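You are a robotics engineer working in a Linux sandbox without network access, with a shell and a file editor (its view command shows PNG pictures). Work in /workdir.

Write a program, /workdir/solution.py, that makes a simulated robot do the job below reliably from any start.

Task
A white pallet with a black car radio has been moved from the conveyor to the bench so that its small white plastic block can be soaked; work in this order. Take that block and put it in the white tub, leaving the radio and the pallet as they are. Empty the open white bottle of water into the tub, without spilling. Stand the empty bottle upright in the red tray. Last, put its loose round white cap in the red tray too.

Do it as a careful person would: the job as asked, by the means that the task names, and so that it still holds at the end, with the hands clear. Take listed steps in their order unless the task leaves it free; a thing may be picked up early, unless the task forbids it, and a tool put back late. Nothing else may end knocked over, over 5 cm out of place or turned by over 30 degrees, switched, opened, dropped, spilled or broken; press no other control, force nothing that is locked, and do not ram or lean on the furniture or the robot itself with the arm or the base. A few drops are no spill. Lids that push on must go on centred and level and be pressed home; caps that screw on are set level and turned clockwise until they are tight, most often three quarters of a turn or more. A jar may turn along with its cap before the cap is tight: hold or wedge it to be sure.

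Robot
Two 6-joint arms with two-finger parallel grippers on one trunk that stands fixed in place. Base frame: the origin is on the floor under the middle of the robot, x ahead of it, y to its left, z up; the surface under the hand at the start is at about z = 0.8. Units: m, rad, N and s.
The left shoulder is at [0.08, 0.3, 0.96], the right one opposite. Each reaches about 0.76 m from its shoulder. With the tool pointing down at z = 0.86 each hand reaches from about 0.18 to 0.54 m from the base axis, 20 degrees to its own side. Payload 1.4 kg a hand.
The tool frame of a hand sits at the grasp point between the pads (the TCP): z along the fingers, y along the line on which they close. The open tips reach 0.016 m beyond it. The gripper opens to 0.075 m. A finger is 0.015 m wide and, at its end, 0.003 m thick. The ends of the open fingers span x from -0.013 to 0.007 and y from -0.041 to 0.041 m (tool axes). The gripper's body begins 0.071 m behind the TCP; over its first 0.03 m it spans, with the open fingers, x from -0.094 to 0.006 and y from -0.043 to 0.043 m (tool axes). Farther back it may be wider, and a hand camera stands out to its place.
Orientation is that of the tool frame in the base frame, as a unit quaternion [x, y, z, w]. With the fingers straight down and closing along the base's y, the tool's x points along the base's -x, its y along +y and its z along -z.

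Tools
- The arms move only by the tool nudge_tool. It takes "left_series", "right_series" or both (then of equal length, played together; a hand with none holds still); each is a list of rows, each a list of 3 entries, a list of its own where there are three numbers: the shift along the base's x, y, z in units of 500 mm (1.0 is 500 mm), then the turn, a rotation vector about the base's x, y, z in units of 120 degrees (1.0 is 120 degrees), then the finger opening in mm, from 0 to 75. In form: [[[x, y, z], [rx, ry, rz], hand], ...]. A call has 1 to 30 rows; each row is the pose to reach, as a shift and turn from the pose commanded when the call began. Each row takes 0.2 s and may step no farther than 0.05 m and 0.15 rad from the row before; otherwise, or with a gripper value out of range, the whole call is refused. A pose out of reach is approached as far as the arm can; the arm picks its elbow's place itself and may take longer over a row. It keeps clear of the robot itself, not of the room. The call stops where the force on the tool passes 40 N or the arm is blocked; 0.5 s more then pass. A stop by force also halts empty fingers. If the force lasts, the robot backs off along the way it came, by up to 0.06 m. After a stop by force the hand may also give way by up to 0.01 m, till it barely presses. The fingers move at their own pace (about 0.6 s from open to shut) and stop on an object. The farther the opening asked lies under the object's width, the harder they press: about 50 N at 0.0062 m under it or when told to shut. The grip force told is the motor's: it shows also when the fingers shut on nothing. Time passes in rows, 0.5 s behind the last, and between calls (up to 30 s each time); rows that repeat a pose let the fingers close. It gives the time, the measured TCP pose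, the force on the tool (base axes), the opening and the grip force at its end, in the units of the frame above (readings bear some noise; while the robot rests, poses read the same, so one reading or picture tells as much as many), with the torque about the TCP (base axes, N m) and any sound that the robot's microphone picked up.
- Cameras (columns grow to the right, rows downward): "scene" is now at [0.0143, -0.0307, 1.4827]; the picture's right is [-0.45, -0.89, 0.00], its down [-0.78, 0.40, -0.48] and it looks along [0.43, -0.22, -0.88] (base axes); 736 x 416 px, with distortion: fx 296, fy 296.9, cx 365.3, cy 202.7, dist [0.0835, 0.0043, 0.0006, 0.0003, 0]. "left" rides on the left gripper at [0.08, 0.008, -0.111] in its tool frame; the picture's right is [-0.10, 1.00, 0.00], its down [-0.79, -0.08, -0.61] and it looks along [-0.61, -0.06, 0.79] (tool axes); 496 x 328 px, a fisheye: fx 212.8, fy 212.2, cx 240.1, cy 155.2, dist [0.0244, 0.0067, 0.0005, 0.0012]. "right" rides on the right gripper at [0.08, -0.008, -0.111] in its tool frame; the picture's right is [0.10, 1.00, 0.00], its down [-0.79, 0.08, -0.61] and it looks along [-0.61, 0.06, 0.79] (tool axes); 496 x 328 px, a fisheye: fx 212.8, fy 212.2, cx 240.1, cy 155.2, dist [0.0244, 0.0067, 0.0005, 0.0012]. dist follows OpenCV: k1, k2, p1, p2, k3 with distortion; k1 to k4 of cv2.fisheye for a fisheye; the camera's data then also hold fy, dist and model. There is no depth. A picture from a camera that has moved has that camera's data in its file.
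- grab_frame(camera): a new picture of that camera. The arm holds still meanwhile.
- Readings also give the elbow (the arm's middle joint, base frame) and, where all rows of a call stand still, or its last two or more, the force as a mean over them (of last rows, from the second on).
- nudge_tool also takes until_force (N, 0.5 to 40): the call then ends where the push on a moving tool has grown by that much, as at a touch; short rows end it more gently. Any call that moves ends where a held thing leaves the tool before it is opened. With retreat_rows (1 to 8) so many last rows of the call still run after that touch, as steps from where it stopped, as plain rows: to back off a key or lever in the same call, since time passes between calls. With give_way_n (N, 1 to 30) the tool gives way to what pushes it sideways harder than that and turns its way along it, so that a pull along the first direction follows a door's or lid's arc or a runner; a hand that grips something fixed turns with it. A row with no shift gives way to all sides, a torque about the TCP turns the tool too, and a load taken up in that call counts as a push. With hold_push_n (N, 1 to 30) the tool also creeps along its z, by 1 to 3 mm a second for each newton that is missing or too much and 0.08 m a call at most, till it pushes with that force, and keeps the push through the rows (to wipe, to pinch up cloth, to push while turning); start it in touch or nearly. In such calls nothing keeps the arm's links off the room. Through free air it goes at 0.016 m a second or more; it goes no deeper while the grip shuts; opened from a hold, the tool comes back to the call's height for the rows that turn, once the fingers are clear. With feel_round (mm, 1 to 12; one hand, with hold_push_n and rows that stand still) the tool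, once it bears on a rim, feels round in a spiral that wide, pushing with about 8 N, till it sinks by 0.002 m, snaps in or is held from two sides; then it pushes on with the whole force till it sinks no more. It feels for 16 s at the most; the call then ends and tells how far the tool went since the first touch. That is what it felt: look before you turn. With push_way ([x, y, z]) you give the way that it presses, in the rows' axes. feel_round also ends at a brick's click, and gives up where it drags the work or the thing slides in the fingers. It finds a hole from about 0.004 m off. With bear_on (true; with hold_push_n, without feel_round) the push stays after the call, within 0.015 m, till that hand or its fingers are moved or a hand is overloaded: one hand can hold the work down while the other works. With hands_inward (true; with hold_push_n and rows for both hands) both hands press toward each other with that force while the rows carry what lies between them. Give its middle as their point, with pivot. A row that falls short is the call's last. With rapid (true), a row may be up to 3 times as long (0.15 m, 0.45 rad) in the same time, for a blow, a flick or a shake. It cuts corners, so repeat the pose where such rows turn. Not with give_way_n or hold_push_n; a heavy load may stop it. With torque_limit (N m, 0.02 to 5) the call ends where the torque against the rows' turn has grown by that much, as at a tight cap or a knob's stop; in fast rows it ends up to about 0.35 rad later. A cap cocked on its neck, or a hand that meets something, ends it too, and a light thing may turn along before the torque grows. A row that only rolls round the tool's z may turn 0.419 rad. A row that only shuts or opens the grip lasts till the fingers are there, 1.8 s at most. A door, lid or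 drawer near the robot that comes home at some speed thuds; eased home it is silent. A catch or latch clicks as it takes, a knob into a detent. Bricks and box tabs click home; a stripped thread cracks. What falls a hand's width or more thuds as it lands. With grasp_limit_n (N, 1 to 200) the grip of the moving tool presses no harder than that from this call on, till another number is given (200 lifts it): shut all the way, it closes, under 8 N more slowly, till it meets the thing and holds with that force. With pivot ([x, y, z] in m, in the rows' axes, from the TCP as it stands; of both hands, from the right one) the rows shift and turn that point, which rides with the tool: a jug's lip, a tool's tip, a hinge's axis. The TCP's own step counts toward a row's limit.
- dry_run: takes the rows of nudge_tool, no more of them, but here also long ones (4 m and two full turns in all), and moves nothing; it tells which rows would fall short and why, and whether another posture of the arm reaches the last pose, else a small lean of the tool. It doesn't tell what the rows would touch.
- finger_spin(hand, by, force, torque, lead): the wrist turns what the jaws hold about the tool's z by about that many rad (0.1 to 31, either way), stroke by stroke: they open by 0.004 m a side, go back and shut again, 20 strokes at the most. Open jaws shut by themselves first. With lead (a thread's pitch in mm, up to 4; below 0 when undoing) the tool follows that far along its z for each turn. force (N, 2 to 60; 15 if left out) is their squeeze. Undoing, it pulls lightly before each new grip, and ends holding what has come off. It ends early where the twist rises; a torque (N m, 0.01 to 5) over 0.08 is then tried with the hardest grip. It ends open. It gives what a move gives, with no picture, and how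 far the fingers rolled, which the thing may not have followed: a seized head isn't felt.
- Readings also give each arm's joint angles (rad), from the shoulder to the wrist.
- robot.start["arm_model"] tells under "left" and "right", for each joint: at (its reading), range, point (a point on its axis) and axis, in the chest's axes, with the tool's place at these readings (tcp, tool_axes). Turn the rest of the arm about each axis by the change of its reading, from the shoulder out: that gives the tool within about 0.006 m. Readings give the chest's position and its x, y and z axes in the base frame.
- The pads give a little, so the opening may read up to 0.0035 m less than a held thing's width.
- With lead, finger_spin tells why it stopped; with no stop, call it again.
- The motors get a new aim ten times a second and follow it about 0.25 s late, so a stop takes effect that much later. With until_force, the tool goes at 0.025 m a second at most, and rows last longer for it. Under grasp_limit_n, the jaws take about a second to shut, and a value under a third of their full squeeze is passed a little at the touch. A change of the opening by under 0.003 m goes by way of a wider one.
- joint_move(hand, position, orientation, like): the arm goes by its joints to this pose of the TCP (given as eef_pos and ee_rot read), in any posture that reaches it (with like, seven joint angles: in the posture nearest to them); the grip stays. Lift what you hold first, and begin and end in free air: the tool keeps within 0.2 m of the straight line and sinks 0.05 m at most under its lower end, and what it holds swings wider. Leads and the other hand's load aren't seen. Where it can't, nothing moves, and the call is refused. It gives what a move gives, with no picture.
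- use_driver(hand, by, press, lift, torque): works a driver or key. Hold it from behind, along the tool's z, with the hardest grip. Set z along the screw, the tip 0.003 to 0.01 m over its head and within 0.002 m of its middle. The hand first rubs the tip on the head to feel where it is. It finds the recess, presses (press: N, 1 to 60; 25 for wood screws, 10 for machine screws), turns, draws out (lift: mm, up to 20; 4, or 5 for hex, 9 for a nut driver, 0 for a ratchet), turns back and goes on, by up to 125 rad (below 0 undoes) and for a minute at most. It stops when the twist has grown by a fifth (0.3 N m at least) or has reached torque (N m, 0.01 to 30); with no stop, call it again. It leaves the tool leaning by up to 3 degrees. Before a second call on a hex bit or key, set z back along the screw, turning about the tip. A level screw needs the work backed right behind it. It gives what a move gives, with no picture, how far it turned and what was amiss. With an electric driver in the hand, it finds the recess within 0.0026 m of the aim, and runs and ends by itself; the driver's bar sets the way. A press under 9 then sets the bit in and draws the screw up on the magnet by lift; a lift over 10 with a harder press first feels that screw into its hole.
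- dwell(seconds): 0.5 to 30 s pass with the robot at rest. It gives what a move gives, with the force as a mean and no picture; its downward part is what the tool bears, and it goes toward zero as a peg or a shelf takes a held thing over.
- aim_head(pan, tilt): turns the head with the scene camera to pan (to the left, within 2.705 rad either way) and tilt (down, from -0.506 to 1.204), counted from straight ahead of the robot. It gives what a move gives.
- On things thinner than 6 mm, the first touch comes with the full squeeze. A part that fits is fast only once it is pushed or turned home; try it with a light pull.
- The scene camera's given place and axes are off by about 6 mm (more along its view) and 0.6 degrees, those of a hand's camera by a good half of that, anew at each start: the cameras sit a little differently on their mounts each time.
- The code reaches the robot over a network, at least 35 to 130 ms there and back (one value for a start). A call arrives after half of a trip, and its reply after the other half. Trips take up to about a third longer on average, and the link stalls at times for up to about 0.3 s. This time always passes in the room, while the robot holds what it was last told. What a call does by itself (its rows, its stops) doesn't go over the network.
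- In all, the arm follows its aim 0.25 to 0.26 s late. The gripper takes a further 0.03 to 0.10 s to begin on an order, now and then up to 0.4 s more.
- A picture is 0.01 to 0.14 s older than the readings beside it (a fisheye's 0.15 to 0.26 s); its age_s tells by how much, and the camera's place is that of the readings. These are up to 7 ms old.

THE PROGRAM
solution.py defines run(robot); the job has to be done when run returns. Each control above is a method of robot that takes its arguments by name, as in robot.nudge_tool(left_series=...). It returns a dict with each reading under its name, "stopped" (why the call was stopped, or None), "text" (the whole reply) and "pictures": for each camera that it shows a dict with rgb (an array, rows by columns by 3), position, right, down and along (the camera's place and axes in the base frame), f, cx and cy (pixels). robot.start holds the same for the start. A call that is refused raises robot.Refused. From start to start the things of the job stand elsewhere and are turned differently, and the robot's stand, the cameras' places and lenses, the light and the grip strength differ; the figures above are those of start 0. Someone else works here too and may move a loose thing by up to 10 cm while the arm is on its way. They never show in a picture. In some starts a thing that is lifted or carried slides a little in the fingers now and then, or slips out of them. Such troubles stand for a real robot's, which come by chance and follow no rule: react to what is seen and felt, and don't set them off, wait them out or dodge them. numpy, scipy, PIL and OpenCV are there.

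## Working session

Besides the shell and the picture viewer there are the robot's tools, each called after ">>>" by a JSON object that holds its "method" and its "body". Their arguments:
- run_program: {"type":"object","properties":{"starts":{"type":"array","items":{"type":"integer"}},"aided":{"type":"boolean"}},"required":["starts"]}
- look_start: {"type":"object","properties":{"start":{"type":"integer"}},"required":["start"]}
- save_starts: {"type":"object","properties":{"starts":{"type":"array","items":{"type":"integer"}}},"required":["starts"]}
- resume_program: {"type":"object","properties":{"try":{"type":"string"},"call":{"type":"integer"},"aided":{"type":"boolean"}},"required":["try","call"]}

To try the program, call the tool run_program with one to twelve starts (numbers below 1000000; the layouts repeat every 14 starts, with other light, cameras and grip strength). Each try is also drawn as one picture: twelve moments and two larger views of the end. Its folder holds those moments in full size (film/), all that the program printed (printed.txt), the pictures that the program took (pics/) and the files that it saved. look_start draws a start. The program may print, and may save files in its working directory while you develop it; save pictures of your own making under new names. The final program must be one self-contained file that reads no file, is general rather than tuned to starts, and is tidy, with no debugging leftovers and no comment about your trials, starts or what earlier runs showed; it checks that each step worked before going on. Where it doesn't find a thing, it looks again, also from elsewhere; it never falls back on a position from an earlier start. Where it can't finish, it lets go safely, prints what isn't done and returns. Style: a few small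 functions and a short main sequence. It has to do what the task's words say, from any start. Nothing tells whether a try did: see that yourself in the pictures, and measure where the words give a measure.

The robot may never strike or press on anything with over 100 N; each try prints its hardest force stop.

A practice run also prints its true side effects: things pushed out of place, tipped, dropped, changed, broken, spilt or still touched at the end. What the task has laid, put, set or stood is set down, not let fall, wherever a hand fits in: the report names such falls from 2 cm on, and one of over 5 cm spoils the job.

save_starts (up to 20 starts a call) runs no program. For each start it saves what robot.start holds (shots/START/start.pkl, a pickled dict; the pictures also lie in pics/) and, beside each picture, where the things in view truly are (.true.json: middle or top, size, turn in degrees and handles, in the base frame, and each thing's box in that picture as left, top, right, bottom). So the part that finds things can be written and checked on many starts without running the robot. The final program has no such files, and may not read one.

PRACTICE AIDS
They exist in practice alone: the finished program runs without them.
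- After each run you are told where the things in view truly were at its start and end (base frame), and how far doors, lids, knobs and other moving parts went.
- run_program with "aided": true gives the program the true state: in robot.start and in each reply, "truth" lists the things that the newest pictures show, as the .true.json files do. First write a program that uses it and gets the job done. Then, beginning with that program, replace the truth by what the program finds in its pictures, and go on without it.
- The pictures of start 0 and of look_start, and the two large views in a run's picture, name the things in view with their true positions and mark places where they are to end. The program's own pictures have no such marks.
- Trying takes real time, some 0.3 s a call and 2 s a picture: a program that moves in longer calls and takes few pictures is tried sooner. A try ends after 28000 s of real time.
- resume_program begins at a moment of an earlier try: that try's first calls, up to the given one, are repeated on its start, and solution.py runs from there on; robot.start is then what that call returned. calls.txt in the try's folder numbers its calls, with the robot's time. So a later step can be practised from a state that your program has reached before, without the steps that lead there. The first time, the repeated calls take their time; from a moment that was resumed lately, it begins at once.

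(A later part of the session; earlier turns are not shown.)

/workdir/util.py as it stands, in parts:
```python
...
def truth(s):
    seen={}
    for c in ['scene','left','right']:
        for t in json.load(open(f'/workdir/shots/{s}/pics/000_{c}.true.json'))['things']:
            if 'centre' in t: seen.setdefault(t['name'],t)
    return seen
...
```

View /workdir/v/a.png

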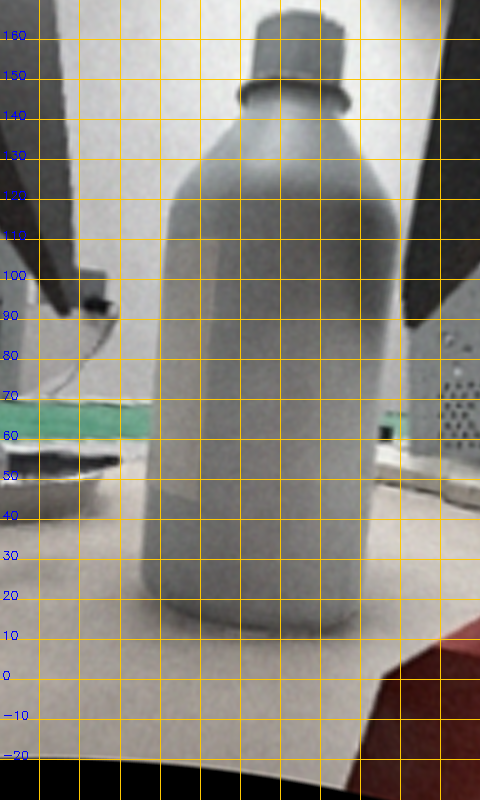

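```bash
cd /workdir; mkdir -p src; cat > src/1_head.py <<'E'
"""Soak the pallet's block: block into the tub, water over it, bottle and cap into the red tray."""
import cv2
import numpy as np
from scipy import ndimage
from scipy.spatial.transform import Rotation as Rot

BENCH = 0.80
UP = np.array([0.0, 0.0, 1.0])
SIZE = {"block": (0.050, 0.026, 0.018), "cap": (0.030, 0.030, 0.016), "bottle": (0.060, 0.060, 0.148),
        "tub": (0.130, 0.090, 0.040), "tray": (0.160, 0.110, 0.055)}
FLOOR = 0.004                                  # thickness of the tub's and the tray's bottom
BOTTLE_GRIP = 0.085                            # height of the grasp above the bottle's foot
PINCH = np.array([-0.001, 0.0, 0.008])         # where the finger tips hold a flat thing (tool frame)


class Trouble(Exception):
    """A step did not go as planned; a new look may put it right."""


class Pose:
    """One rigid pose, or a stack of them."""

    def __init__(self, p, rot):
        self.p, self.rot = np.asarray(p, float), rot

    def __mul__(self, other):
        return Pose(self.p + self.rot.apply(other.p), self.rot * other.rot)

    def __getitem__(self, index):
        return Pose(self.p[index], self.rot[index])

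    def inv(self):
        return Pose(-self.rot.inv().apply(self.p), self.rot.inv())

    def shifted(self, by):
        return Pose(self.p + by, self.rot)

    def points(self, local):
        return self.p[..., None, :] + local @ np.swapaxes(self.rot.as_matrix(), -1, -2)

    def axis(self, index):
        return self.rot.as_matrix()[..., index]

    def yaw(self):
        x = self.axis(0)
        return np.degrees(np.arctan2(x[..., 1], x[..., 0]))


def turn(yaw, pitch=0.0):
    return Rot.from_euler("ZY", np.stack(np.broadcast_arrays(yaw, pitch), -1), degrees=True)


def tool(heading, lean):
    """Fingers closing level, leaning from straight down toward a heading (degrees)."""
    return turn(heading, 180.0 - lean)


def grid(*axes):
    return [a.ravel() for a in np.meshgrid(*axes, indexing="ij")]


def dot(a, b):
    return (a * b).sum(-1)


def interpolate(waypoints, step, angle):
    """Poses along straight lines through the waypoints, at most step (m) and angle (rad) apart."""
    places, turns = [], []
    for a, b in zip(waypoints, waypoints[1:]):
        swing = (b.rot * a.rot.inv()).as_rotvec()
        count = int(max(np.linalg.norm(b.p - a.p) / step, np.linalg.norm(swing) / angle)) + 1
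        part = np.linspace(0, 1, count + 1)[1:, None]
        places.append(a.p + part * (b.p - a.p))
        turns.append(Rot.from_rotvec(part * swing) * a.rot)
    return Pose(np.vstack(places), Rot.concatenate(turns))


E
cat > src/3_arm.py <<'E'
# ---------------------------------------------------------------- arms

class Arm:
    def __init__(self, robot, side):
        self.robot, self.side, self.sign = robot, side, 1 if side == "left" else -1
        self.reply, self.opening = robot.start, 75
        self.held, self.grip = None, None      # what it holds, and that thing's pose in the tool frame

    def pose(self):
        return Pose(self.reply[self.side + "_eef_pos"], Rot.from_quat(self.reply[self.side + "_ee_rot"]))

    def width(self):
        return self.reply[self.side + "_width"]

    def picture(self):
        return self.robot.grab_frame(camera=self.side)["pictures"][self.side]

    def move(self, *waypoints, step=0.03, angle=0.1, rest=0, **options):
        """Go from the measured pose through the waypoints; this also takes up the joints' sag."""
        origin = self.pose()
        path = interpolate([origin, *waypoints] + [waypoints[-1]] * rest, step, angle)
        for first in range(0, len(path.p), 30):
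            part = path[first:first + 30]
            shifts = (part.p - origin.p) / 0.5
            turns = (part.rot * origin.rot.inv()).as_rotvec(degrees=True) / 120
            rows = [[s.tolist(), t.tolist(), self.opening] for s, t in zip(shifts, turns)]
            self.reply = self.robot.nudge_tool(**{self.side + "_series": rows}, **options)
            origin = part[-1]
            self.check_hold()
            if self.reply["stopped"]:
                raise Trouble(f"the {self.side} arm was stopped: {self.reply['stopped']}")

    def settle(self, goal, within=0.003, tries=2):
        for _ in range(tries):
            if np.linalg.norm(self.pose().p - goal.p) > within:
                self.move(goal, step=0.015)
        if np.linalg.norm(self.pose().p - goal.p) > 0.015:
            raise Trouble(f"the {self.side} hand does not get to its place")

    def set_opening(self, opening, **options):
        self.opening = opening
        self.move(self.pose(), rest=2, **options)

    def check_hold(self):
        if self.held and not -0.007 < self.width() - SIZE[self.held][0] < 0.006:
            lost, self.held = self.held, None
            raise Trouble(f"the {lost} is not in the fingers")

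    def posture(self, hand):
        """For a stack of tool poses: the margin to the joints' limits (rad) and points along the wrist."""
        base, upper, fore = np.array([0.06, 0.3 * self.sign, 0.96]), 0.264, 0.2523
        wrist = hand.p + hand.rot.apply([-0.0436, 0.0, -0.1665])
        out = (wrist - base) * [1, 1, 0]
        out /= np.linalg.norm(out, axis=1, keepdims=True)
        across, fingers, back = np.cross(UP, out), hand.axis(2), -hand.axis(0)
        pitch = np.arctan2(-fingers[:, 2], dot(fingers, out))
        top = out * np.sin(pitch)[:, None] + UP * np.cos(pitch)[:, None]
        yaw = np.arcsin(np.clip(dot(fingers, across), -1, 1))
        roll = np.arctan2(dot(back, np.cross(top, fingers)), dot(back, top))
        knuckle = wrist - 0.074 * np.cross(across, top)
        r, h = dot(knuckle - base, out) - 0.02, knuckle[:, 2] - base[2]
        span = np.hypot(r, h)
        rise = np.arctan2(h, r) + np.arccos(np.clip((upper**2 + span**2 - fore**2) / (2 * upper * span), -1, 1))
        droop = np.arctan2(upper * np.sin(rise) - h, r - upper * np.cos(rise)) + 0.24
        elbow = base + out * (0.02 + upper * np.cos(rise))[:, None] + UP * upper * np.sin(rise)[:, None]
        margin = np.min([1.536 - abs(pitch - droop), 1.45 - abs(yaw), 2.06 - abs(roll),
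                         10 * (upper + fore - span), 2.9 - rise - droop], axis=0)
        links = [wrist + 0.05 * top, (wrist + knuckle) / 2, knuckle, 0.7 * knuckle + 0.3 * elbow]
        return margin, np.stack(links, 1)


def hand_balls(opening, held=None, grip=None):
    """The hand, its camera and a held bottle as balls (x, y, z, radius) in the tool frame."""
    finger = [(0.013, 0.003, (-0.009, 0.003)), (0.0, 0.005, (0.002, -0.014)), (-0.01, 0.006, (0.001, -0.022)),
              (-0.02, 0.007, (0.0, -0.034)), (-0.035, 0.010, (-0.003, -0.025, -0.047)),
              (-0.052, 0.013, (-0.006, -0.033, -0.06, -0.082))]
    balls = [(x, side * (opening / 2 + r - 0.001), z, r) for z, r, xs in finger for x in xs for side in (-1, 1)]
    balls += [(x, y, -0.07, 0.015) for x in (-0.008, -0.044, -0.08) for y in (-0.03, 0.0, 0.03)]
    balls += [(-0.083, 0, -0.09, 0.015), (-0.044, 0, -0.1, 0.032), (-0.044, 0, -0.15, 0.034)]
    balls += [(x, 0, -0.122, 0.01) for x in (0.01, 0.035, 0.06)] + [(0.087, 0, -0.121, 0.022)]
    if held == "bottle":
        foot = [(0.02 * x, 0.02 * y, 0.01) for x, y in ((1, 0), (0, 1), (-1, 0), (0, -1))]
        balls += [(*p, 0.012) for p in grip.points(np.array(foot))]
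        balls += [(*p, 0.03) for p in grip.points(np.outer([0.03, 0.06, 0.09], UP))]
    elif held:
        balls += [(*p, 0.012) for p in grip.points(np.array([[-0.012, 0, 0.009], [0.012, 0, 0.009]]))]
    return np.array(balls)


# ---------------------------------------------------------------- planning

def prism(across, above):
    """Signed distance to an upright solid, from the distances to its outline and to its top."""
    return np.hypot(np.maximum(across, 0), np.maximum(above, 0)) + np.minimum(np.maximum(across, above), 0)


def outline_distance(name, pose, points):
    local = (points - pose.p) @ pose.rot.as_matrix()
    if name in ROUND:
        return np.hypot(local[..., 0], local[..., 1]) - SIZE[name][0] / 2
    return prism(abs(local[..., 0]) - SIZE[name][0] / 2, abs(local[..., 1]) - SIZE[name][1] / 2)


def free_space(scene, points, skip=(), soft=None):
    """Distance from points to the bench and what stands on it; the soft thing may be come closer to."""
    height = points[..., 2] - BENCH
    distance = height + 0.012
    cells = [(points[..., k] - MAP[k][0]) / MAP_STEP for k in (0, 1)]
    for top, layer in scene.clutter:
        across = ndimage.map_coordinates(layer, cells, order=1, mode="nearest")
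        distance = np.minimum(distance, prism(across, height - top))
    for name, pose in scene.things.items():
        if name in skip:
            continue
        across, above = outline_distance(name, pose, points), height - SIZE[name][2]
        if name == "bottle":
            gap = np.minimum(prism(across, above + 0.035), prism(across + 0.013, above))
        else:
            gap = prism(abs(across + 0.002) - 0.002 if name in ("tub", "tray") else across, above)
        distance = np.minimum(distance, gap + (0.007 if name == soft else 0))
    return distance


def clearance(scene, arm, hands, balls, **options):
    """Room round the arm (m) for a stack of tool poses, less a toll near the joints' limits."""
    margin, links = arm.posture(hands)
    room = np.full(len(margin), -1.0)
    ok = margin > 0
    if ok.any():
        points = np.concatenate([hands[ok].points(balls[:, :3]), links[ok]], 1)
        radii = np.r_[balls[:, 3], [0.042] * links.shape[1]]
        room[ok] = (free_space(scene, points, **options) - radii).min(1)
    return np.minimum(room, 0.03) - 0.08 * np.maximum(0.15 - margin, 0)


def plan_grasp(scene, arm, name):
    """The best tool pose for taking a thing, and its merit."""
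    thing = scene.things[name]
    if name == "bottle":
        heading, lean = grid(np.arange(-110, 111, 5.0), np.arange(56, 81, 3.0))
        hands = Pose(np.tile(thing.p + BOTTLE_GRIP * UP, (len(lean), 1)), tool(heading, lean))
        liking = -4e-4 * abs(lean - 65)
    else:
        headings = np.arange(-120, 121, 10.0) if name == "cap" else thing.yaw() + np.array([90.0, -90.0])
        heading, lean = grid(headings, np.arange(15, 51, 5.0))
        rot = tool(heading, lean)
        hands = Pose(thing.p + 0.014 * UP - rot.apply(PINCH), rot)
        liking = -2e-4 * abs(lean - (25 if name == "cap" else 38))
    balls = hand_balls(0.075 if name != "cap" else 0.06)
    room = np.minimum(clearance(scene, arm, hands, balls, skip=[name]),
                      clearance(scene, arm, hands.shifted(-0.05 * hands.axis(2)), balls, skip=[name]) + 0.005)
    merit = room + liking + 0.004 * np.minimum(arm.posture(hands)[0], 0.8)
    return hands[merit.argmax()], merit.max()


def plan_release(scene, arm, name, grip, box):
    """The best tool pose for setting a flat thing down in a box, and its merit."""
    lean = np.degrees(np.arccos(-grip.inv().axis(2)[2]))
    heading, rock, x, y, lift = grid(np.arange(-120, 121, 10.0), np.arange(-20, 11, 10.0),
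                                     np.linspace(-1, 1, 11), np.linspace(-1, 1, 5), [0.0, 0.009])
    half = np.array(SIZE[box][:2]) / 2 - 0.025
    spots = scene.things[box].points(np.c_[x * half[0], y * half[1], FLOOR + lift + 2e-4 * abs(rock)])
    rot = tool(heading, lean + rock)
    hands = Pose(spots - rot.apply(grip.p), rot)
    balls = hand_balls(SIZE[name][0] + 0.008, name, grip)
    merit = clearance(scene, arm, hands, balls, skip=[name], soft=box)
    merit -= 1e-4 * abs(rock) + 0.3 * lift + 0.001 * np.hypot(x, y)
    merit += 0.003 * np.minimum(arm.posture(hands)[0], 0.6)
    return hands[merit.argmax()], merit.max()


def plan_stand(scene, arm):
    """The tool pose that stands the held bottle at that end of the tray which leaves the cap most room."""
    flat = tool(0.0, 25.0).inv()
    cap_grip = Pose(PINCH - flat.apply(0.014 * UP), flat)
    best = []
    for end in (-0.03, 0.03):
        foot = scene.things["tray"].points(np.array([[end, 0, FLOOR]]))[0]
        headings = np.arange(-110, 111, 5.0)
        lean = np.degrees(np.arccos(-arm.grip.inv().axis(2)[2]))
        rot = tool(headings, lean)
        hands = Pose(foot - rot.apply(arm.grip.p), rot)
        merit = np.min([clearance(scene, arm, hands.shifted(by), hand_balls(0.075), skip=["bottle"])
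                        for by in (0, 0.07 * UP, -0.06 * hands.axis(2))], axis=0)
        merit += 0.004 * np.minimum(arm.posture(hands)[0], 0.8)
        later = Scene({**scene.things, "bottle": Pose(foot, turn(0.0))}, scene.clutter)
        best.append((min(merit.max(), plan_release(later, arm, "cap", cap_grip, "tray")[1]), hands[merit.argmax()]))
    return max(best, key=lambda option: option[0])[1]


TILTS = np.array([55, 68, 78, 85, 92, 99, 106, 114, 122, 130.0])


def plan_pour(scene, arm):
    """Tool poses that tip the held bottle step by step with its mouth low over the tub."""
    tub = scene.things["tub"]
    lean = np.degrees(np.arccos(-arm.grip.inv().axis(2)[2]))
    mouth = arm.grip.points(SIZE["bottle"][2] * UP[None])[0]
    ways, sides, heights = np.arange(-180, 180, 10.0), np.r_[-55:-14:10, 15:56:10], np.arange(0.1, 0.2, 0.01)
    way, side, tilt, height = grid(ways, sides, TILTS, heights)
    rot = turn(way, tilt) * tool(side, lean)
    throw = np.interp(tilt, [55, 80, 105, 125], [0.0, 0.02, 0.02, 0.003])
    lips = tub.p + height[:, None] * UP - throw[:, None] * turn(way).apply([1.0, 0, 0])
    hands = Pose(lips - rot.apply(mouth), rot)
    room = clearance(scene, arm, hands, hand_balls(0.06, "bottle", arm.grip), skip=["bottle"])
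    cost = (height + 5 * np.maximum(0.024 - room, 0)).reshape(-1, len(TILTS), len(heights))
    level = cost.argmin(2)
    cost = cost.min(2)
    way, side = grid(ways, sides)
    total = cost.mean(1) + 0.5 * cost.max(1) + 0.03 * np.sin(np.radians(way - tub.yaw()))**2 + 2e-4 * abs(side)
    best = total.argmin()
    if cost[best].max() > 0.3:
        raise Trouble("there is no room to pour")
    debug('pour', way[best], side[best], heights[level[best]], cost[best].max())
    return [hands[(best * len(TILTS) + k) * len(heights) + level[best, k]] for k in range(len(TILTS))]


def travel(scene, arm, goal, skip=()):
    """Take the hand to a pose in the open by the lowest path that is clear."""
    here, balls, paths = arm.pose(), hand_balls(arm.width(), arm.held, arm.grip), []
    for level in np.arange(0.88, 1.15, 0.03):
        for inward in (0.0, 0.06, 0.12):
            rise, drop = (p.shifted(max(level - p.p[2], 0) * UP) for p in (here, goal))
            middle = interpolate([rise, drop], 0.02, 0.05)
            middle = middle[len(middle.p) // 2].shifted([-inward, 0, 0])
            room = clearance(scene, arm, interpolate([here, rise, middle, drop, goal], 0.02, 0.1), balls,
                             skip=[arm.held, *skip])
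            merit = room.min() + 0.5 * room.mean() - 0.02 * (level + inward)
            paths.append((merit, room.min(), [rise, middle, drop, goal]))
    merit, room, waypoints = max(paths, key=lambda path: path[0])
    debug('travel', room, waypoints[1].p)
    arm.move(*waypoints)


E
cat > /tmp/t.py <<'E'
import sys,time; sys.path.insert(0,'/workdir')
from util import *
exec(open('src/1_head.py').read())
ROUND=('cap','bottle'); MAP=((0.15,0.95),(-0.6,0.6)); MAP_STEP=0.004
class Scene:
    def __init__(s,t,c): s.things,s.clutter=t,c
def debug(*a): print('   ',*a)
exec(open('src/3_arm.py').read())
np.set_printoptions(precision=3,suppress=True,linewidth=200)
N={'small white edge block':'block','sponge tub':'tub','rinse water bottle':'bottle','lid':'cap','reject tray':'tray'}
def scene(s):
    T=truth(s); th={n:Pose([*T[k]['centre'][:2],.8],turn(T[k]['yaw']+(90 if n=='tray' else 0))) for k,n in N.items()}
    X,Y=np.meshgrid(np.arange(*MAP[0],MAP_STEP),np.arange(*MAP[1],MAP_STEP),indexing='ij'); c=th['cap'].p
    box=lambda x,y,a,b:(abs(X-c[0]-x)<a/2)&(abs(Y-c[1]-y)<b/2)
    d=lambda m:ndimage.distance_transform_edt(~m)*MAP_STEP
    return Scene(th,[(.15,d(box(.145,.14,.04,.25)|box(.225,.14,.2,.18))),(.06,d(box(.217,-.37,.07,.22)|box(.32,-.42,.1,.22)))])
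class R: start=None
def desc(h): return 'head %.0f lean %.0f'%(h.yaw()+180,np.degrees(np.arccos(-h.axis(2)[2])))
if __name__=='__main__':
  for s in range(14):
    S=scene(s); L,Rr=Arm(R,'left'),Arm(R,'right'); t0=time.time()
    h,m=plan_grasp(S,L,'block'); h2,m2=plan_release(S,L,'block',h.inv()*S.things['block'],'tub')
    print(s,'block',desc(h),'%.3f'%m,'->',desc(h2),h2.p[2].round(3),'%.3f'%m2,end=' | ')
    h,m=plan_grasp(S,Rr,'bottle'); Rr.grip=h.inv()*S.things['bottle']; print('bottle',desc(h),'%.3f'%m,end=' ')
    h=plan_stand(S,Rr); print('->',desc(h),end=' | ')
    S2=Scene({**S.things,'bottle':h*Rr.grip},S.clutter)
    h,m=plan_grasp(S2,Rr,'cap'); h2,m2=plan_release(S2,Rr,'cap',h.inv()*S.things['cap'],'tray')
    print('cap',desc(h),'%.3f'%m,'->',desc(h2),h2.p[2].round(3),'%.3f'%m2)
    plan_pour(S,Rr)
  print(time.time()-t0)
E
cp /tmp/t.py testplan.py; python3 testplan.py
```

```text
0 block head 0 lean 40 0.019 -> head 310 lean 40 0.823 0.006 | bottle head 330 lean 65 0.032 -> head 80 lean 65 | cap head 350 lean 25 0.020 -> head 330 lean 35 0.835 0.006
    pour 110.0 -35 [0.14 0.12 0.11 0.11 0.1  0.1  0.1  0.1  0.12 0.13] 0.13999999999999999
1 block head 0 lean 40 0.018 -> head 300 lean 30 0.835 0.009 | bottle head 340 lean 65 0.033 -> head 55 lean 65 | cap head 360 lean 25 0.020 -> head 340 lean 15 0.836 0.006
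    pour -40.0 35 [0.16 0.13 0.11 0.1  0.1  0.1  0.1  0.11 0.11 0.11] 0.15999999999999998
2 block head 0 lean 40 0.019 -> head 290 lean 20 0.837 0.023 | bottle head 60 lean 65 0.033 -> head 315 lean 65 | cap head 90 lean 30 0.015 -> head 80 lean 40 0.825 0.009
    pour -50.0 15 [0.14 0.12 0.1  0.1  0.1  0.1  0.1  0.1  0.1  0.1 ] 0.140334175525125
3 block head 3 lean 40 0.019 -> head 300 lean 50 0.833 0.012 | bottle head 330 lean 56 0.026 -> head 325 lean 56 | cap head 10 lean 25 0.020 -> head 90 lean 35 0.835 0.005
    pour -50.0 45 [0.15 0.12 0.11 0.1  0.11 0.11 0.11 0.12 0.12 0.12] 0.14999999999999997
4 block head 0 lean 40 0.019 -> head 350 lean 30 0.835 0.021 | bottle head 355 lean 56 0.023 -> head 330 lean 56 | cap head 100 lean 25 0.020 -> head 10 lean 35 0.835 0.006
    pour -70.0 15 [0.16 0.13 0.11 0.1  0.1  0.1  0.1  0.1  0.11 0.11] 0.15999999999999998
5 block head 0 lean 40 0.019 -> head 300 lean 30 0.835 0.021 | bottle head 10 lean 56 0.030 -> head 355 lean 56 | cap head 80 lean 25 0.020 -> head 310 lean 35 0.835 0.005
    pour 130.0 -15 [0.14 0.12 0.1  0.1  0.1  0.1  0.1  0.1  0.1  0.11] 0.14131748977644687
6 block head 0 lean 40 0.019 -> head 260 lean 30 0.835 0.022 | bottle head 50 lean 65 0.031 -> head 345 lean 65 | cap head 80 lean 25 0.019 -> head 30 lean 35 0.835 0.006
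    pour 140.0 -15 [0.16 0.13 0.11 0.1  0.1  0.1  0.1  0.1  0.1  0.1 ] 0.15999999999999998
7 block head 0 lean 40 0.019 -> head 290 lean 30 0.835 0.018 | bottle head 345 lean 65 0.033 -> head 60 lean 65 | cap head 350 lean 25 0.020 -> head 290 lean 35 0.835 0.005
    pour 130.0 -15 [0.15 0.12 0.11 0.1  0.1  0.1  0.1  0.1  0.1  0.1 ] 0.15413359331355816
8 block head 0 lean 40 0.019 -> head 280 lean 40 0.832 0.015 | bottle head 360 lean 65 0.033 -> head 330 lean 65 | cap head 50 lean 25 0.018 -> head 10 lean 35 0.835 0.005
    pour 120.0 -35 [0.15 0.12 0.1  0.11 0.1  0.1  0.1  0.1  0.1  0.11] 0.14999999999999997
9 block head 0 lean 40 0.019 -> head 340 lean 40 0.832 0.019 | bottle head 45 lean 65 0.031 -> head 5 lean 65 | cap head 10 lean 25 0.020 -> head 70 lean 15 0.836 0.006
    pour -80.0 15 [0.16 0.13 0.11 0.1  0.1  0.1  0.1  0.1  0.1  0.1 ] 0.15999999999999998
10 block head 0 lean 40 0.019 -> head 270 lean 20 0.837 0.023 | bottle head 30 lean 65 0.031 -> head 60 lean 65 | cap head 90 lean 30 0.017 -> head 10 lean 40 0.834 0.008
    pour -50.0 15 [0.15 0.12 0.11 0.1  0.1  0.1  0.1  0.1  0.1  0.1 ] 0.15106596500462824
11 block head 0 lean 40 0.019 -> head 290 lean 50 0.833 0.013 | bottle head 50 lean 65 0.031 -> head 50 lean 65 | cap head 40 lean 25 0.019 -> head 90 lean 15 0.836 0.006
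    pour 110.0 -35 [0.14 0.12 0.1  0.1  0.1  0.1  0.1  0.1  0.11 0.11] 0.13999999999999999
12 block head 0 lean 40 0.019 -> head 280 lean 30 0.835 0.021 | bottle head 40 lean 65 0.032 -> head 310 lean 65 | cap head 10 lean 25 0.020 -> head 80 lean 35 0.835 0.005
    pour -70.0 15 [0.14 0.12 0.1  0.1  0.1  0.1  0.1  0.1  0.1  0.1 ] 0.13999999999999999
13 block head 0 lean 40 0.019 -> head 290 lean 30 0.835 0.021 | bottle head 70 lean 65 0.032 -> head 350 lean 65 | cap head 50 lean 25 0.018 -> head 30 lean 15 0.836 0.006
    pour 120.0 -35 [0.14 0.12 0.11 0.1  0.1  0.1  0.1  0.1  0.11 0.11] 0.140334175525125
0.6027228832244873
```

```bash
cd /workdir; python3 - <<'E'
s=open('src/1_head.py').read()
s=s.replace('''def interpolate(''','''def maximise(score, seeds, spread, rounds, keep=24, count=300):
    """Evolve the best of the seeds (rows) toward a peak of the score; gives the best row and its score."""
    rng = np.random.default_rng(0)
    rows, scores = seeds, score(seeds)
    for k in range(rounds):
        order = np.argsort(-scores)[:keep]
        rows, scores = rows[order], scores[order]
        a, b, c = rows[rng.integers(len(rows), size=(3, count))]
        noise = rng.standard_normal(a.shape) * rng.random((count, 1)) * spread * 0.1**(k / rounds)
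        new = a + rng.choice([0.0, 0.6], (count, 1)) * (b - c) + noise
        rows, scores = np.vstack([rows, new]), np.r_[scores, score(new)]
    return rows[scores.argmax()], scores.max()


def scatter(spread, count):
    return np.random.default_rng(1).uniform(-1, 1, (count, len(spread))) * spread


def interpolate(''')
open('src/1_head.py','w').write(s)
s=open('src/3_arm.py').read()
a,b=s.index('def plan_release'),s.index('def plan_stand')
s=s[:a]+'''def plan_release(scene, arm, name, grip, box):
    """The best tool pose for setting a flat thing down in a box, and its merit. The thing may be tipped a little."""
    half = np.array(SIZE[box][:2]) / 2 - 0.022
    limits = np.array([*half, 0.005, 150, 20, 25])
    balls = hand_balls(SIZE[name][0] + 0.008, name, grip)
    ahead = turn(-grip.inv().yaw() + 180)

    def hands(rows):
        x, y, lift, heading, bank, rock = np.clip(rows, -limits, limits).T
        rot = Rot.from_euler("ZXY", np.c_[heading, bank, rock], degrees=True) * ahead
        edge = abs(rot.as_matrix()[:, 2, :2]) @ SIZE[name][:2] / 2
        spots = scene.things[box].points(np.c_[x, y, FLOOR + 0.005 + lift + edge])
        return Pose(spots, rot) * grip.inv()

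    def merit(rows):
        poses = hands(rows)
        room = np.minimum(clearance(scene, arm, poses, balls, skip=[name], soft=box),
                          clearance(scene, arm, poses.shifted(0.06 * UP), balls, skip=[name]))
        toll = 0.3 * (poses * grip).p[:, 2] + 0.02 * np.hypot(rows[:, 0], rows[:, 1]) + 5e-5 * abs(rows[:, 4:]).sum(1)
        return room - toll + 0.3 * (BENCH + FLOOR) + 0.003 * np.minimum(arm.posture(poses)[0], 0.6)

    best, value = maximise(merit, scatter(limits, 3000), limits / 3, rounds=10)
    debug(best, clearance(scene, arm, hands(best[None]), balls, skip=[name], soft=box))
    return hands(best[None])[0], value


'''+s[b:]
s=s.replace('''    for end in (-0.03, 0.03):
        foot = scene.things["tray"].points(np.array([[end, 0, FLOOR]]))[0]
''','''    for foot in scene.things["tray"].points(np.column_stack(grid([-0.032, 0.032], [-0.007, 0.007], [FLOOR]))):
''').replace("at that end of the tray","in that corner of the tray")
open('src/3_arm.py','w').write(s)
s=open('testplan.py').read()
s=s.replace("def debug(*a): print('   ',*a)","D=[]\ndef debug(*a): D.append(a)").replace("    plan_pour(S,Rr)","    print('      ',*D[0],'|',*D[-1]); D.clear()")
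open('testplan.py','w').write(s)
E
python3 testplan.py
```

```text
0 block head 0 lean 40 0.019 -> head 299 lean 44 0.833 0.012 | bottle head 330 lean 65 0.032 -> head 75 lean 65 | cap head 350 lean 25 0.020 -> head 329 lean 45 0.84 0.013
       [ -0.001   0.003   0.001 -53.558   7.415  -3.903] [0.015] | [  0.026   0.009   0.005 -39.577  -9.218 -18.762] [0.019]
1 block head 0 lean 40 0.018 -> head 61 lean 36 0.843 0.018 | bottle head 340 lean 65 0.033 -> head 40 lean 65 | cap head 360 lean 25 0.020 -> head 358 lean 44 0.839 0.012
       [  0.014  -0.009   0.004  49.659 -20.703   9.999] [0.025] | [ -0.026  -0.009   0.006  -8.643  -7.315 -18.976] [0.018]
2 block head 0 lean 40 0.019 -> head 281 lean 17 0.842 0.024 | bottle head 60 lean 65 0.033 -> head 320 lean 65 | cap head 90 lean 30 0.015 -> head 80 lean 39 0.833 0.010
       [ -0.004  -0.004   0.005 -77.346   6.862  24.535] [0.029] | [ 0.034  0.004  0.001 83.645  4.092 -9.081] [0.013]
3 block head 3 lean 40 0.019 -> head 285 lean 45 0.838 0.019 | bottle head 330 lean 56 0.026 -> head 330 lean 56 | cap head 10 lean 25 0.020 -> head 90 lean 44 0.839 0.012
       [ -0.012   0.003   0.006 -65.189  10.553  -4.296] [0.024] | [  0.028   0.008   0.006  81.587  -9.248 -18.176] [0.017]
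4 block head 0 lean 40 0.019 -> head 1 lean 33 0.841 0.023 | bottle head 355 lean 56 0.023 -> head 45 lean 56 | cap head 100 lean 25 0.020 -> head 8 lean 40 0.838 0.011
       [  0.007  -0.002   0.007  -5.701 -11.592   9.315] [0.027] | [  0.035   0.01    0.004  -0.178 -10.174 -13.818] [0.016]
5 block head 0 lean 40 0.019 -> head 278 lean 33 0.841 0.023 | bottle head 10 lean 56 0.030 -> head 350 lean 56 | cap head 80 lean 25 0.020 -> head 314 lean 39 0.835 0.010
       [ -0.008  -0.001   0.005 -74.617  13.072   9.293] [0.028] | [  0.033   0.005   0.003 -45.137   0.582 -13.945] [0.014]
6 block head 0 lean 40 0.019 -> head 251 lean 25 0.841 0.022 | bottle head 50 lean 65 0.031 -> head 75 lean 65 | cap head 80 lean 25 0.019 -> head 28 lean 38 0.839 0.010
       [  -0.007   -0.006    0.004 -104.953    9.836   16.523] [0.027] | [  0.036   0.006   0.005  22.66   -7.172 -12.87 ] [0.016]
7 block head 0 lean 40 0.019 -> head 276 lean 33 0.841 0.022 | bottle head 345 lean 65 0.033 -> head 60 lean 65 | cap head 350 lean 25 0.020 -> head 297 lean 45 0.839 0.013
       [ -0.009  -0.003   0.008 -76.782  12.161   8.878] [0.027] | [ -0.025  -0.011   0.006 -69.367  -6.669 -19.419] [0.018]
8 block head 0 lean 40 0.019 -> head 279 lean 35 0.839 0.022 | bottle head 360 lean 65 0.033 -> head 55 lean 65 | cap head 50 lean 25 0.018 -> head 15 lean 40 0.838 0.012
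       [  0.007   0.001   0.005 -74.432   9.195   6.241] [0.026] | [  0.032   0.006   0.008  15.964   1.57  -14.597] [0.016]
9 block head 0 lean 40 0.019 -> head 344 lean 47 0.836 0.022 | bottle head 45 lean 65 0.031 -> head 295 lean 65 | cap head 10 lean 25 0.020 -> head 53 lean 44 0.838 0.013
       [  0.005   0.009   0.005 -20.752  -4.877  -7.102] [0.026] | [  0.024   0.004   0.005  53.018   0.457 -19.452] [0.017]
10 block head 0 lean 40 0.019 -> head 281 lean 16 0.842 0.024 | bottle head 30 lean 65 0.031 -> head 55 lean 65 | cap head 90 lean 30 0.017 -> head 12 lean 40 0.837 0.011
       [ -0.003   0.004   0.005 -80.119  -5.137  24.841] [0.029] | [  0.037   0.008   0.004   3.963 -10.57   -8.603] [0.015]
11 block head 0 lean 40 0.019 -> head 278 lean 39 0.838 0.021 | bottle head 50 lean 65 0.031 -> head 60 lean 65 | cap head 40 lean 25 0.019 -> head 284 lean 42 0.834 0.011
       [  0.01   -0.      0.007 -74.21   10.343   1.702] [0.025] | [  0.028   0.001   0.    -72.186   3.891 -17.219] [0.015]
12 block head 0 lean 40 0.019 -> head 268 lean 32 0.842 0.023 | bottle head 40 lean 65 0.032 -> head 315 lean 65 | cap head 10 lean 25 0.020 -> head 77 lean 44 0.836 0.013
       [ -0.008  -0.003   0.005 -85.434  12.522  10.557] [0.028] | [ -0.025  -0.008   0.003  74.378  -2.441 -19.105] [0.016]
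13 block head 0 lean 40 0.019 -> head 278 lean 33 0.841 0.022 | bottle head 70 lean 65 0.032 -> head 5 lean 65 | cap head 50 lean 25 0.018 -> head 46 lean 42 0.838 0.012
       [  0.009   0.007   0.008 -74.465  12.459   9.412] [0.028] | [ -0.032   0.01    0.005  53.827   9.448 -15.837] [0.016]
0.8020856380462646
```

```bash
cd /workdir; python3 - <<'E'
s=open('src/3_arm.py').read()
s=s.replace("limits = np.array([*half, 0.005, 150, 20, 25])","limits = np.array([*half, 0.003, 150, 15, 20])").replace("FLOOR + 0.005 + lift + edge","FLOOR + 0.003 + lift + edge")
s=s.replace("toll = 0.3 * (poses * grip).p[:, 2] +","toll = 0.5 * ((poses * grip).p[:, 2] - BENCH - FLOOR) +").replace("room - toll + 0.3 * (BENCH + FLOOR) +","room - toll +")
s=s.replace("    debug(best, clearance(scene, arm, hands(best[None]), balls, skip=[name], soft=box))\n","")
open('src/3_arm.py','w').write(s)
E
cat > src/2_stub.py <<'E'
ROUND=('cap','bottle'); MAP=((0.15,0.95),(-0.6,0.6)); MAP_STEP=0.004
class Scene:
    def __init__(s,t,c): s.things,s.clutter=t,c
CAP0=[]
def survey(robot):
    robot.aim_head(pan=0.0,tilt=0.95)
    r=robot.grab_frame(camera='scene'); log('survey',r['pictures']['scene'])
    th=dict(TRUTH)
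    if not CAP0: CAP0.append(th['cap'].p)
    X,Y=np.meshgrid(np.arange(*MAP[0],MAP_STEP),np.arange(*MAP[1],MAP_STEP),indexing='ij'); c=CAP0[0]
    box=lambda x,y,a,b:(abs(X-c[0]-x)<a/2)&(abs(Y-c[1]-y)<b/2)
    d=lambda m:ndimage.distance_transform_edt(~m)*MAP_STEP
    return Scene(th,[(.15,d(box(.145,.14,.04,.25)|box(.225,.14,.2,.18))),(.06,d(box(.217,-.37,.07,.22)|box(.32,-.42,.1,.22)))])
def sight(arm,name,expected):
    log('sight',arm.picture(),arm,name,expected)
    if np.linalg.norm(TRUTH[name].p-expected.p)>.025: raise Trouble(name+' moved')
    return Pose(TRUTH[name].p,expected.rot)
def sight_held(arm):
    log('held',arm.picture(),arm,arm.held,arm.pose()*arm.grip)
    return arm.grip


E
cat > src/9_debug.py <<'E'


import pickle
np.set_printoptions(precision=3,suppress=True,linewidth=200)
LOG=[]; TRUTH={}; RAW={}; CLOCK=[0]
NAMES={'small white edge block':'block','sponge tub':'tub','rinse water bottle':'bottle','lid':'cap','reject tray':'tray'}
def debug(*a): print('  [%.1f]'%CLOCK[0],*a)
def pk(p): return None if p is None else (p.p,p.rot.as_quat())
def log(tag,pic,arm=None,name=None,expected=None,seen=None):
    LOG.append(dict(tag=tag,pic=pic,name=name,clock=CLOCK[0],expected=pk(expected),seen=pk(seen),truth=dict(RAW),side=arm and arm.side,hand=arm and pk(arm.pose()),width=arm and arm.width(),held=arm and arm.held,grip=arm and pk(arm.grip)))
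class Spy:
    def __init__(s,robot): s.robot=robot; s.start=robot.start; s.Refused=robot.Refused; s.note(robot.start)
    def note(s,r):
        CLOCK[0]=r.get('clock',CLOCK[0])
        for t in r.get('truth',[]):
            if t['name'] in NAMES and 'centre' in t:
                n=NAMES[t['name']]; old=RAW.get(n); RAW[n]=t
                if old and np.linalg.norm(np.subtract(old['centre'],t['centre']))>.004 and t['foot_top_z'][0]<.81 and old['foot_top_z'][0]<.81: debug('TRUTH',n,old['centre'],'->',t['centre'],t['tilt'])
                TRUTH[n]=Pose([*t['centre'][:2],t['foot_top_z'][0]],turn(t['yaw']+(90 if n=='tray' else 0)))
    def __getattr__(s,k):
        def call(**kw):
            r=getattr(s.robot,k)(**kw); s.note(r)
            extra=[l for l in r['text'].split('\n') if not l.startswith(('clock','left_','right_','chest','head','taken','left joints','right joints'))]
            if extra and k!='dry_run': debug(k,extra)
            return r
        return call
_run=run
def run(robot):
    try: _run(Spy(robot))
    finally: pickle.dump(LOG,open('log.pkl','wb'))
E
cat > src/4_skills.py <<'E'
# ---------------------------------------------------------------- skills

def parking(arm):
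    return Pose([0.30, 0.55 * arm.sign, 1.05], tool(45.0 * arm.sign, 40.0))


def aim(arm, name, expected, goal, offsets):
    """Close in on a goal by the offsets, each time moving the goal with the thing as the hand's camera sees it."""
    for offset in offsets:
        arm.move(goal.shifted(offset), step=0.02)
        seen = sight(arm, name, expected)
        goal, expected = seen * expected.inv() * goal, seen
    return goal, expected


def take(scene, arm, name, goal):
    back = -goal.axis(2) if name == "bottle" else (UP - goal.axis(2)) / np.linalg.norm(UP - goal.axis(2))
    offsets = [0.1 * back + 0.05 * UP, 0.065 * back, 0.03 * back] if name == "bottle" else [0.08 * back, 0.03 * back]
    arm.opening = 60 if name == "cap" else 75
    travel(scene, arm, goal.shifted(offsets[0]))
    goal, seen = aim(arm, name, scene.things[name], goal, offsets)
    arm.move(goal, step=0.01)
    debug('grasp err', (arm.pose().p - goal.p) * 1000)
    arm.settle(goal, tries=1)
    arm.set_opening(0, grasp_limit_n=40)
    debug('closed err', (arm.pose().p - goal.p) * 1000, arm.width())
    arm.held, arm.grip = name, arm.pose().inv() * seen
    arm.grip.p[1] = 0.0
    arm.check_hold()
    arm.move(arm.pose().shifted((0.09 if name == "bottle" else 0.05) * UP), step=0.015)
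    arm.grip = sight_held(arm)


def let_go(arm, opening, retreat):
    arm.held = None
    arm.set_opening(opening)
    log('released', arm.picture(), arm)
    arm.move(arm.pose().shifted(retreat), step=0.015)
    log('retreated', arm.picture(), arm)


def transfer(scene, arms, name, box):
    """Set a flat thing down in a box, with the hand that has most room for it."""
    options = []
    for arm in arms:
        grasp, merit = plan_grasp(scene, arm, name)
        release = plan_release(scene, arm, name, grasp.inv() * scene.things[name], box)
        options.append((min(merit, release[1] + 0.01), arm, grasp))
    merit, arm, grasp = max(options, key=lambda option: option[0])
    debug('transfer', name, arm.side, merit)
    take(scene, arm, name, grasp)
    goal = plan_release(scene, arm, name, arm.grip, box)[0]
    travel(scene, arm, goal.shifted(0.075 * UP))
    goal = aim(arm, box, scene.things[box], goal, [0.075 * UP])[0]
    arm.move(goal, step=0.012)
    arm.settle(goal, tries=1)
    debug('release err', (arm.pose().p - goal.p) * 1000, 'foot', (arm.pose() * arm.grip).p)
    sight_held(arm)
    let_go(arm, round(SIZE[name][0] * 1000) + 9, 0.08 * UP)


def pour(scene, arm):
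    poses = plan_pour(scene, arm)
    travel(scene, arm, poses[0])
    arm.settle(poses[0])
    sight(arm, "tub", scene.things["tub"])
    log('pourscene', arm.robot.grab_frame(camera="scene")["pictures"]["scene"], arm)
    for k, pose in enumerate(poses[1:]):
        arm.move(pose, step=0.01, angle=0.025)
        if k in (3, 8):
            log('pouring', arm.picture(), arm, 'bottle', arm.pose() * arm.grip)
    arm.robot.dwell(seconds=3)
    arm.move(*poses[-2::-1], angle=0.08)


def stand(scene, arm):
    arm.grip = sight_held(arm)
    goal = plan_stand(scene, arm)
    travel(scene, arm, goal.shifted(0.08 * UP))
    arm.settle(goal.shifted(0.08 * UP))
    sight(arm, "tray", scene.things["tray"])
    log('standscene', arm.robot.grab_frame(camera="scene")["pictures"]["scene"], arm)
    arm.move(goal, step=0.012)
    arm.settle(goal.shifted(-0.002 * UP), tries=1)
    sight_held(arm)
    let_go(arm, 75, -0.07 * goal.axis(2) + 0.03 * UP)


def run(robot):
    arms = left, right = Arm(robot, "left"), Arm(robot, "right")
    for arm in arms:
        arm.move(Pose(arm.pose().p + 0.1 * UP, tool(0.0, 15.0)), parking(arm))

    def job(scene):
        take(scene, right, "bottle", plan_grasp(scene, right, "bottle")[0])
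        pour(scene, right)
        stand(scene, right)

    for step in (lambda s: transfer(s, arms, "block", "tub"), job, lambda s: transfer(s, arms, "cap", "tray")):
        for attempt in range(3):
            scene = survey(robot)
            try:
                step(scene)
                break
            except Trouble as trouble:
                debug("TROUBLE", trouble)
            finally:
                for arm in arms:
                    if np.linalg.norm(arm.pose().p - parking(arm).p) > 0.03:
                        travel(scene, arm, parking(arm))
    survey(robot)
E
cat src/1_head.py src/2_stub.py src/3_arm.py src/4_skills.py src/9_debug.py > solution.py; python3 -c "import solution"
```

```text
(no output)
```

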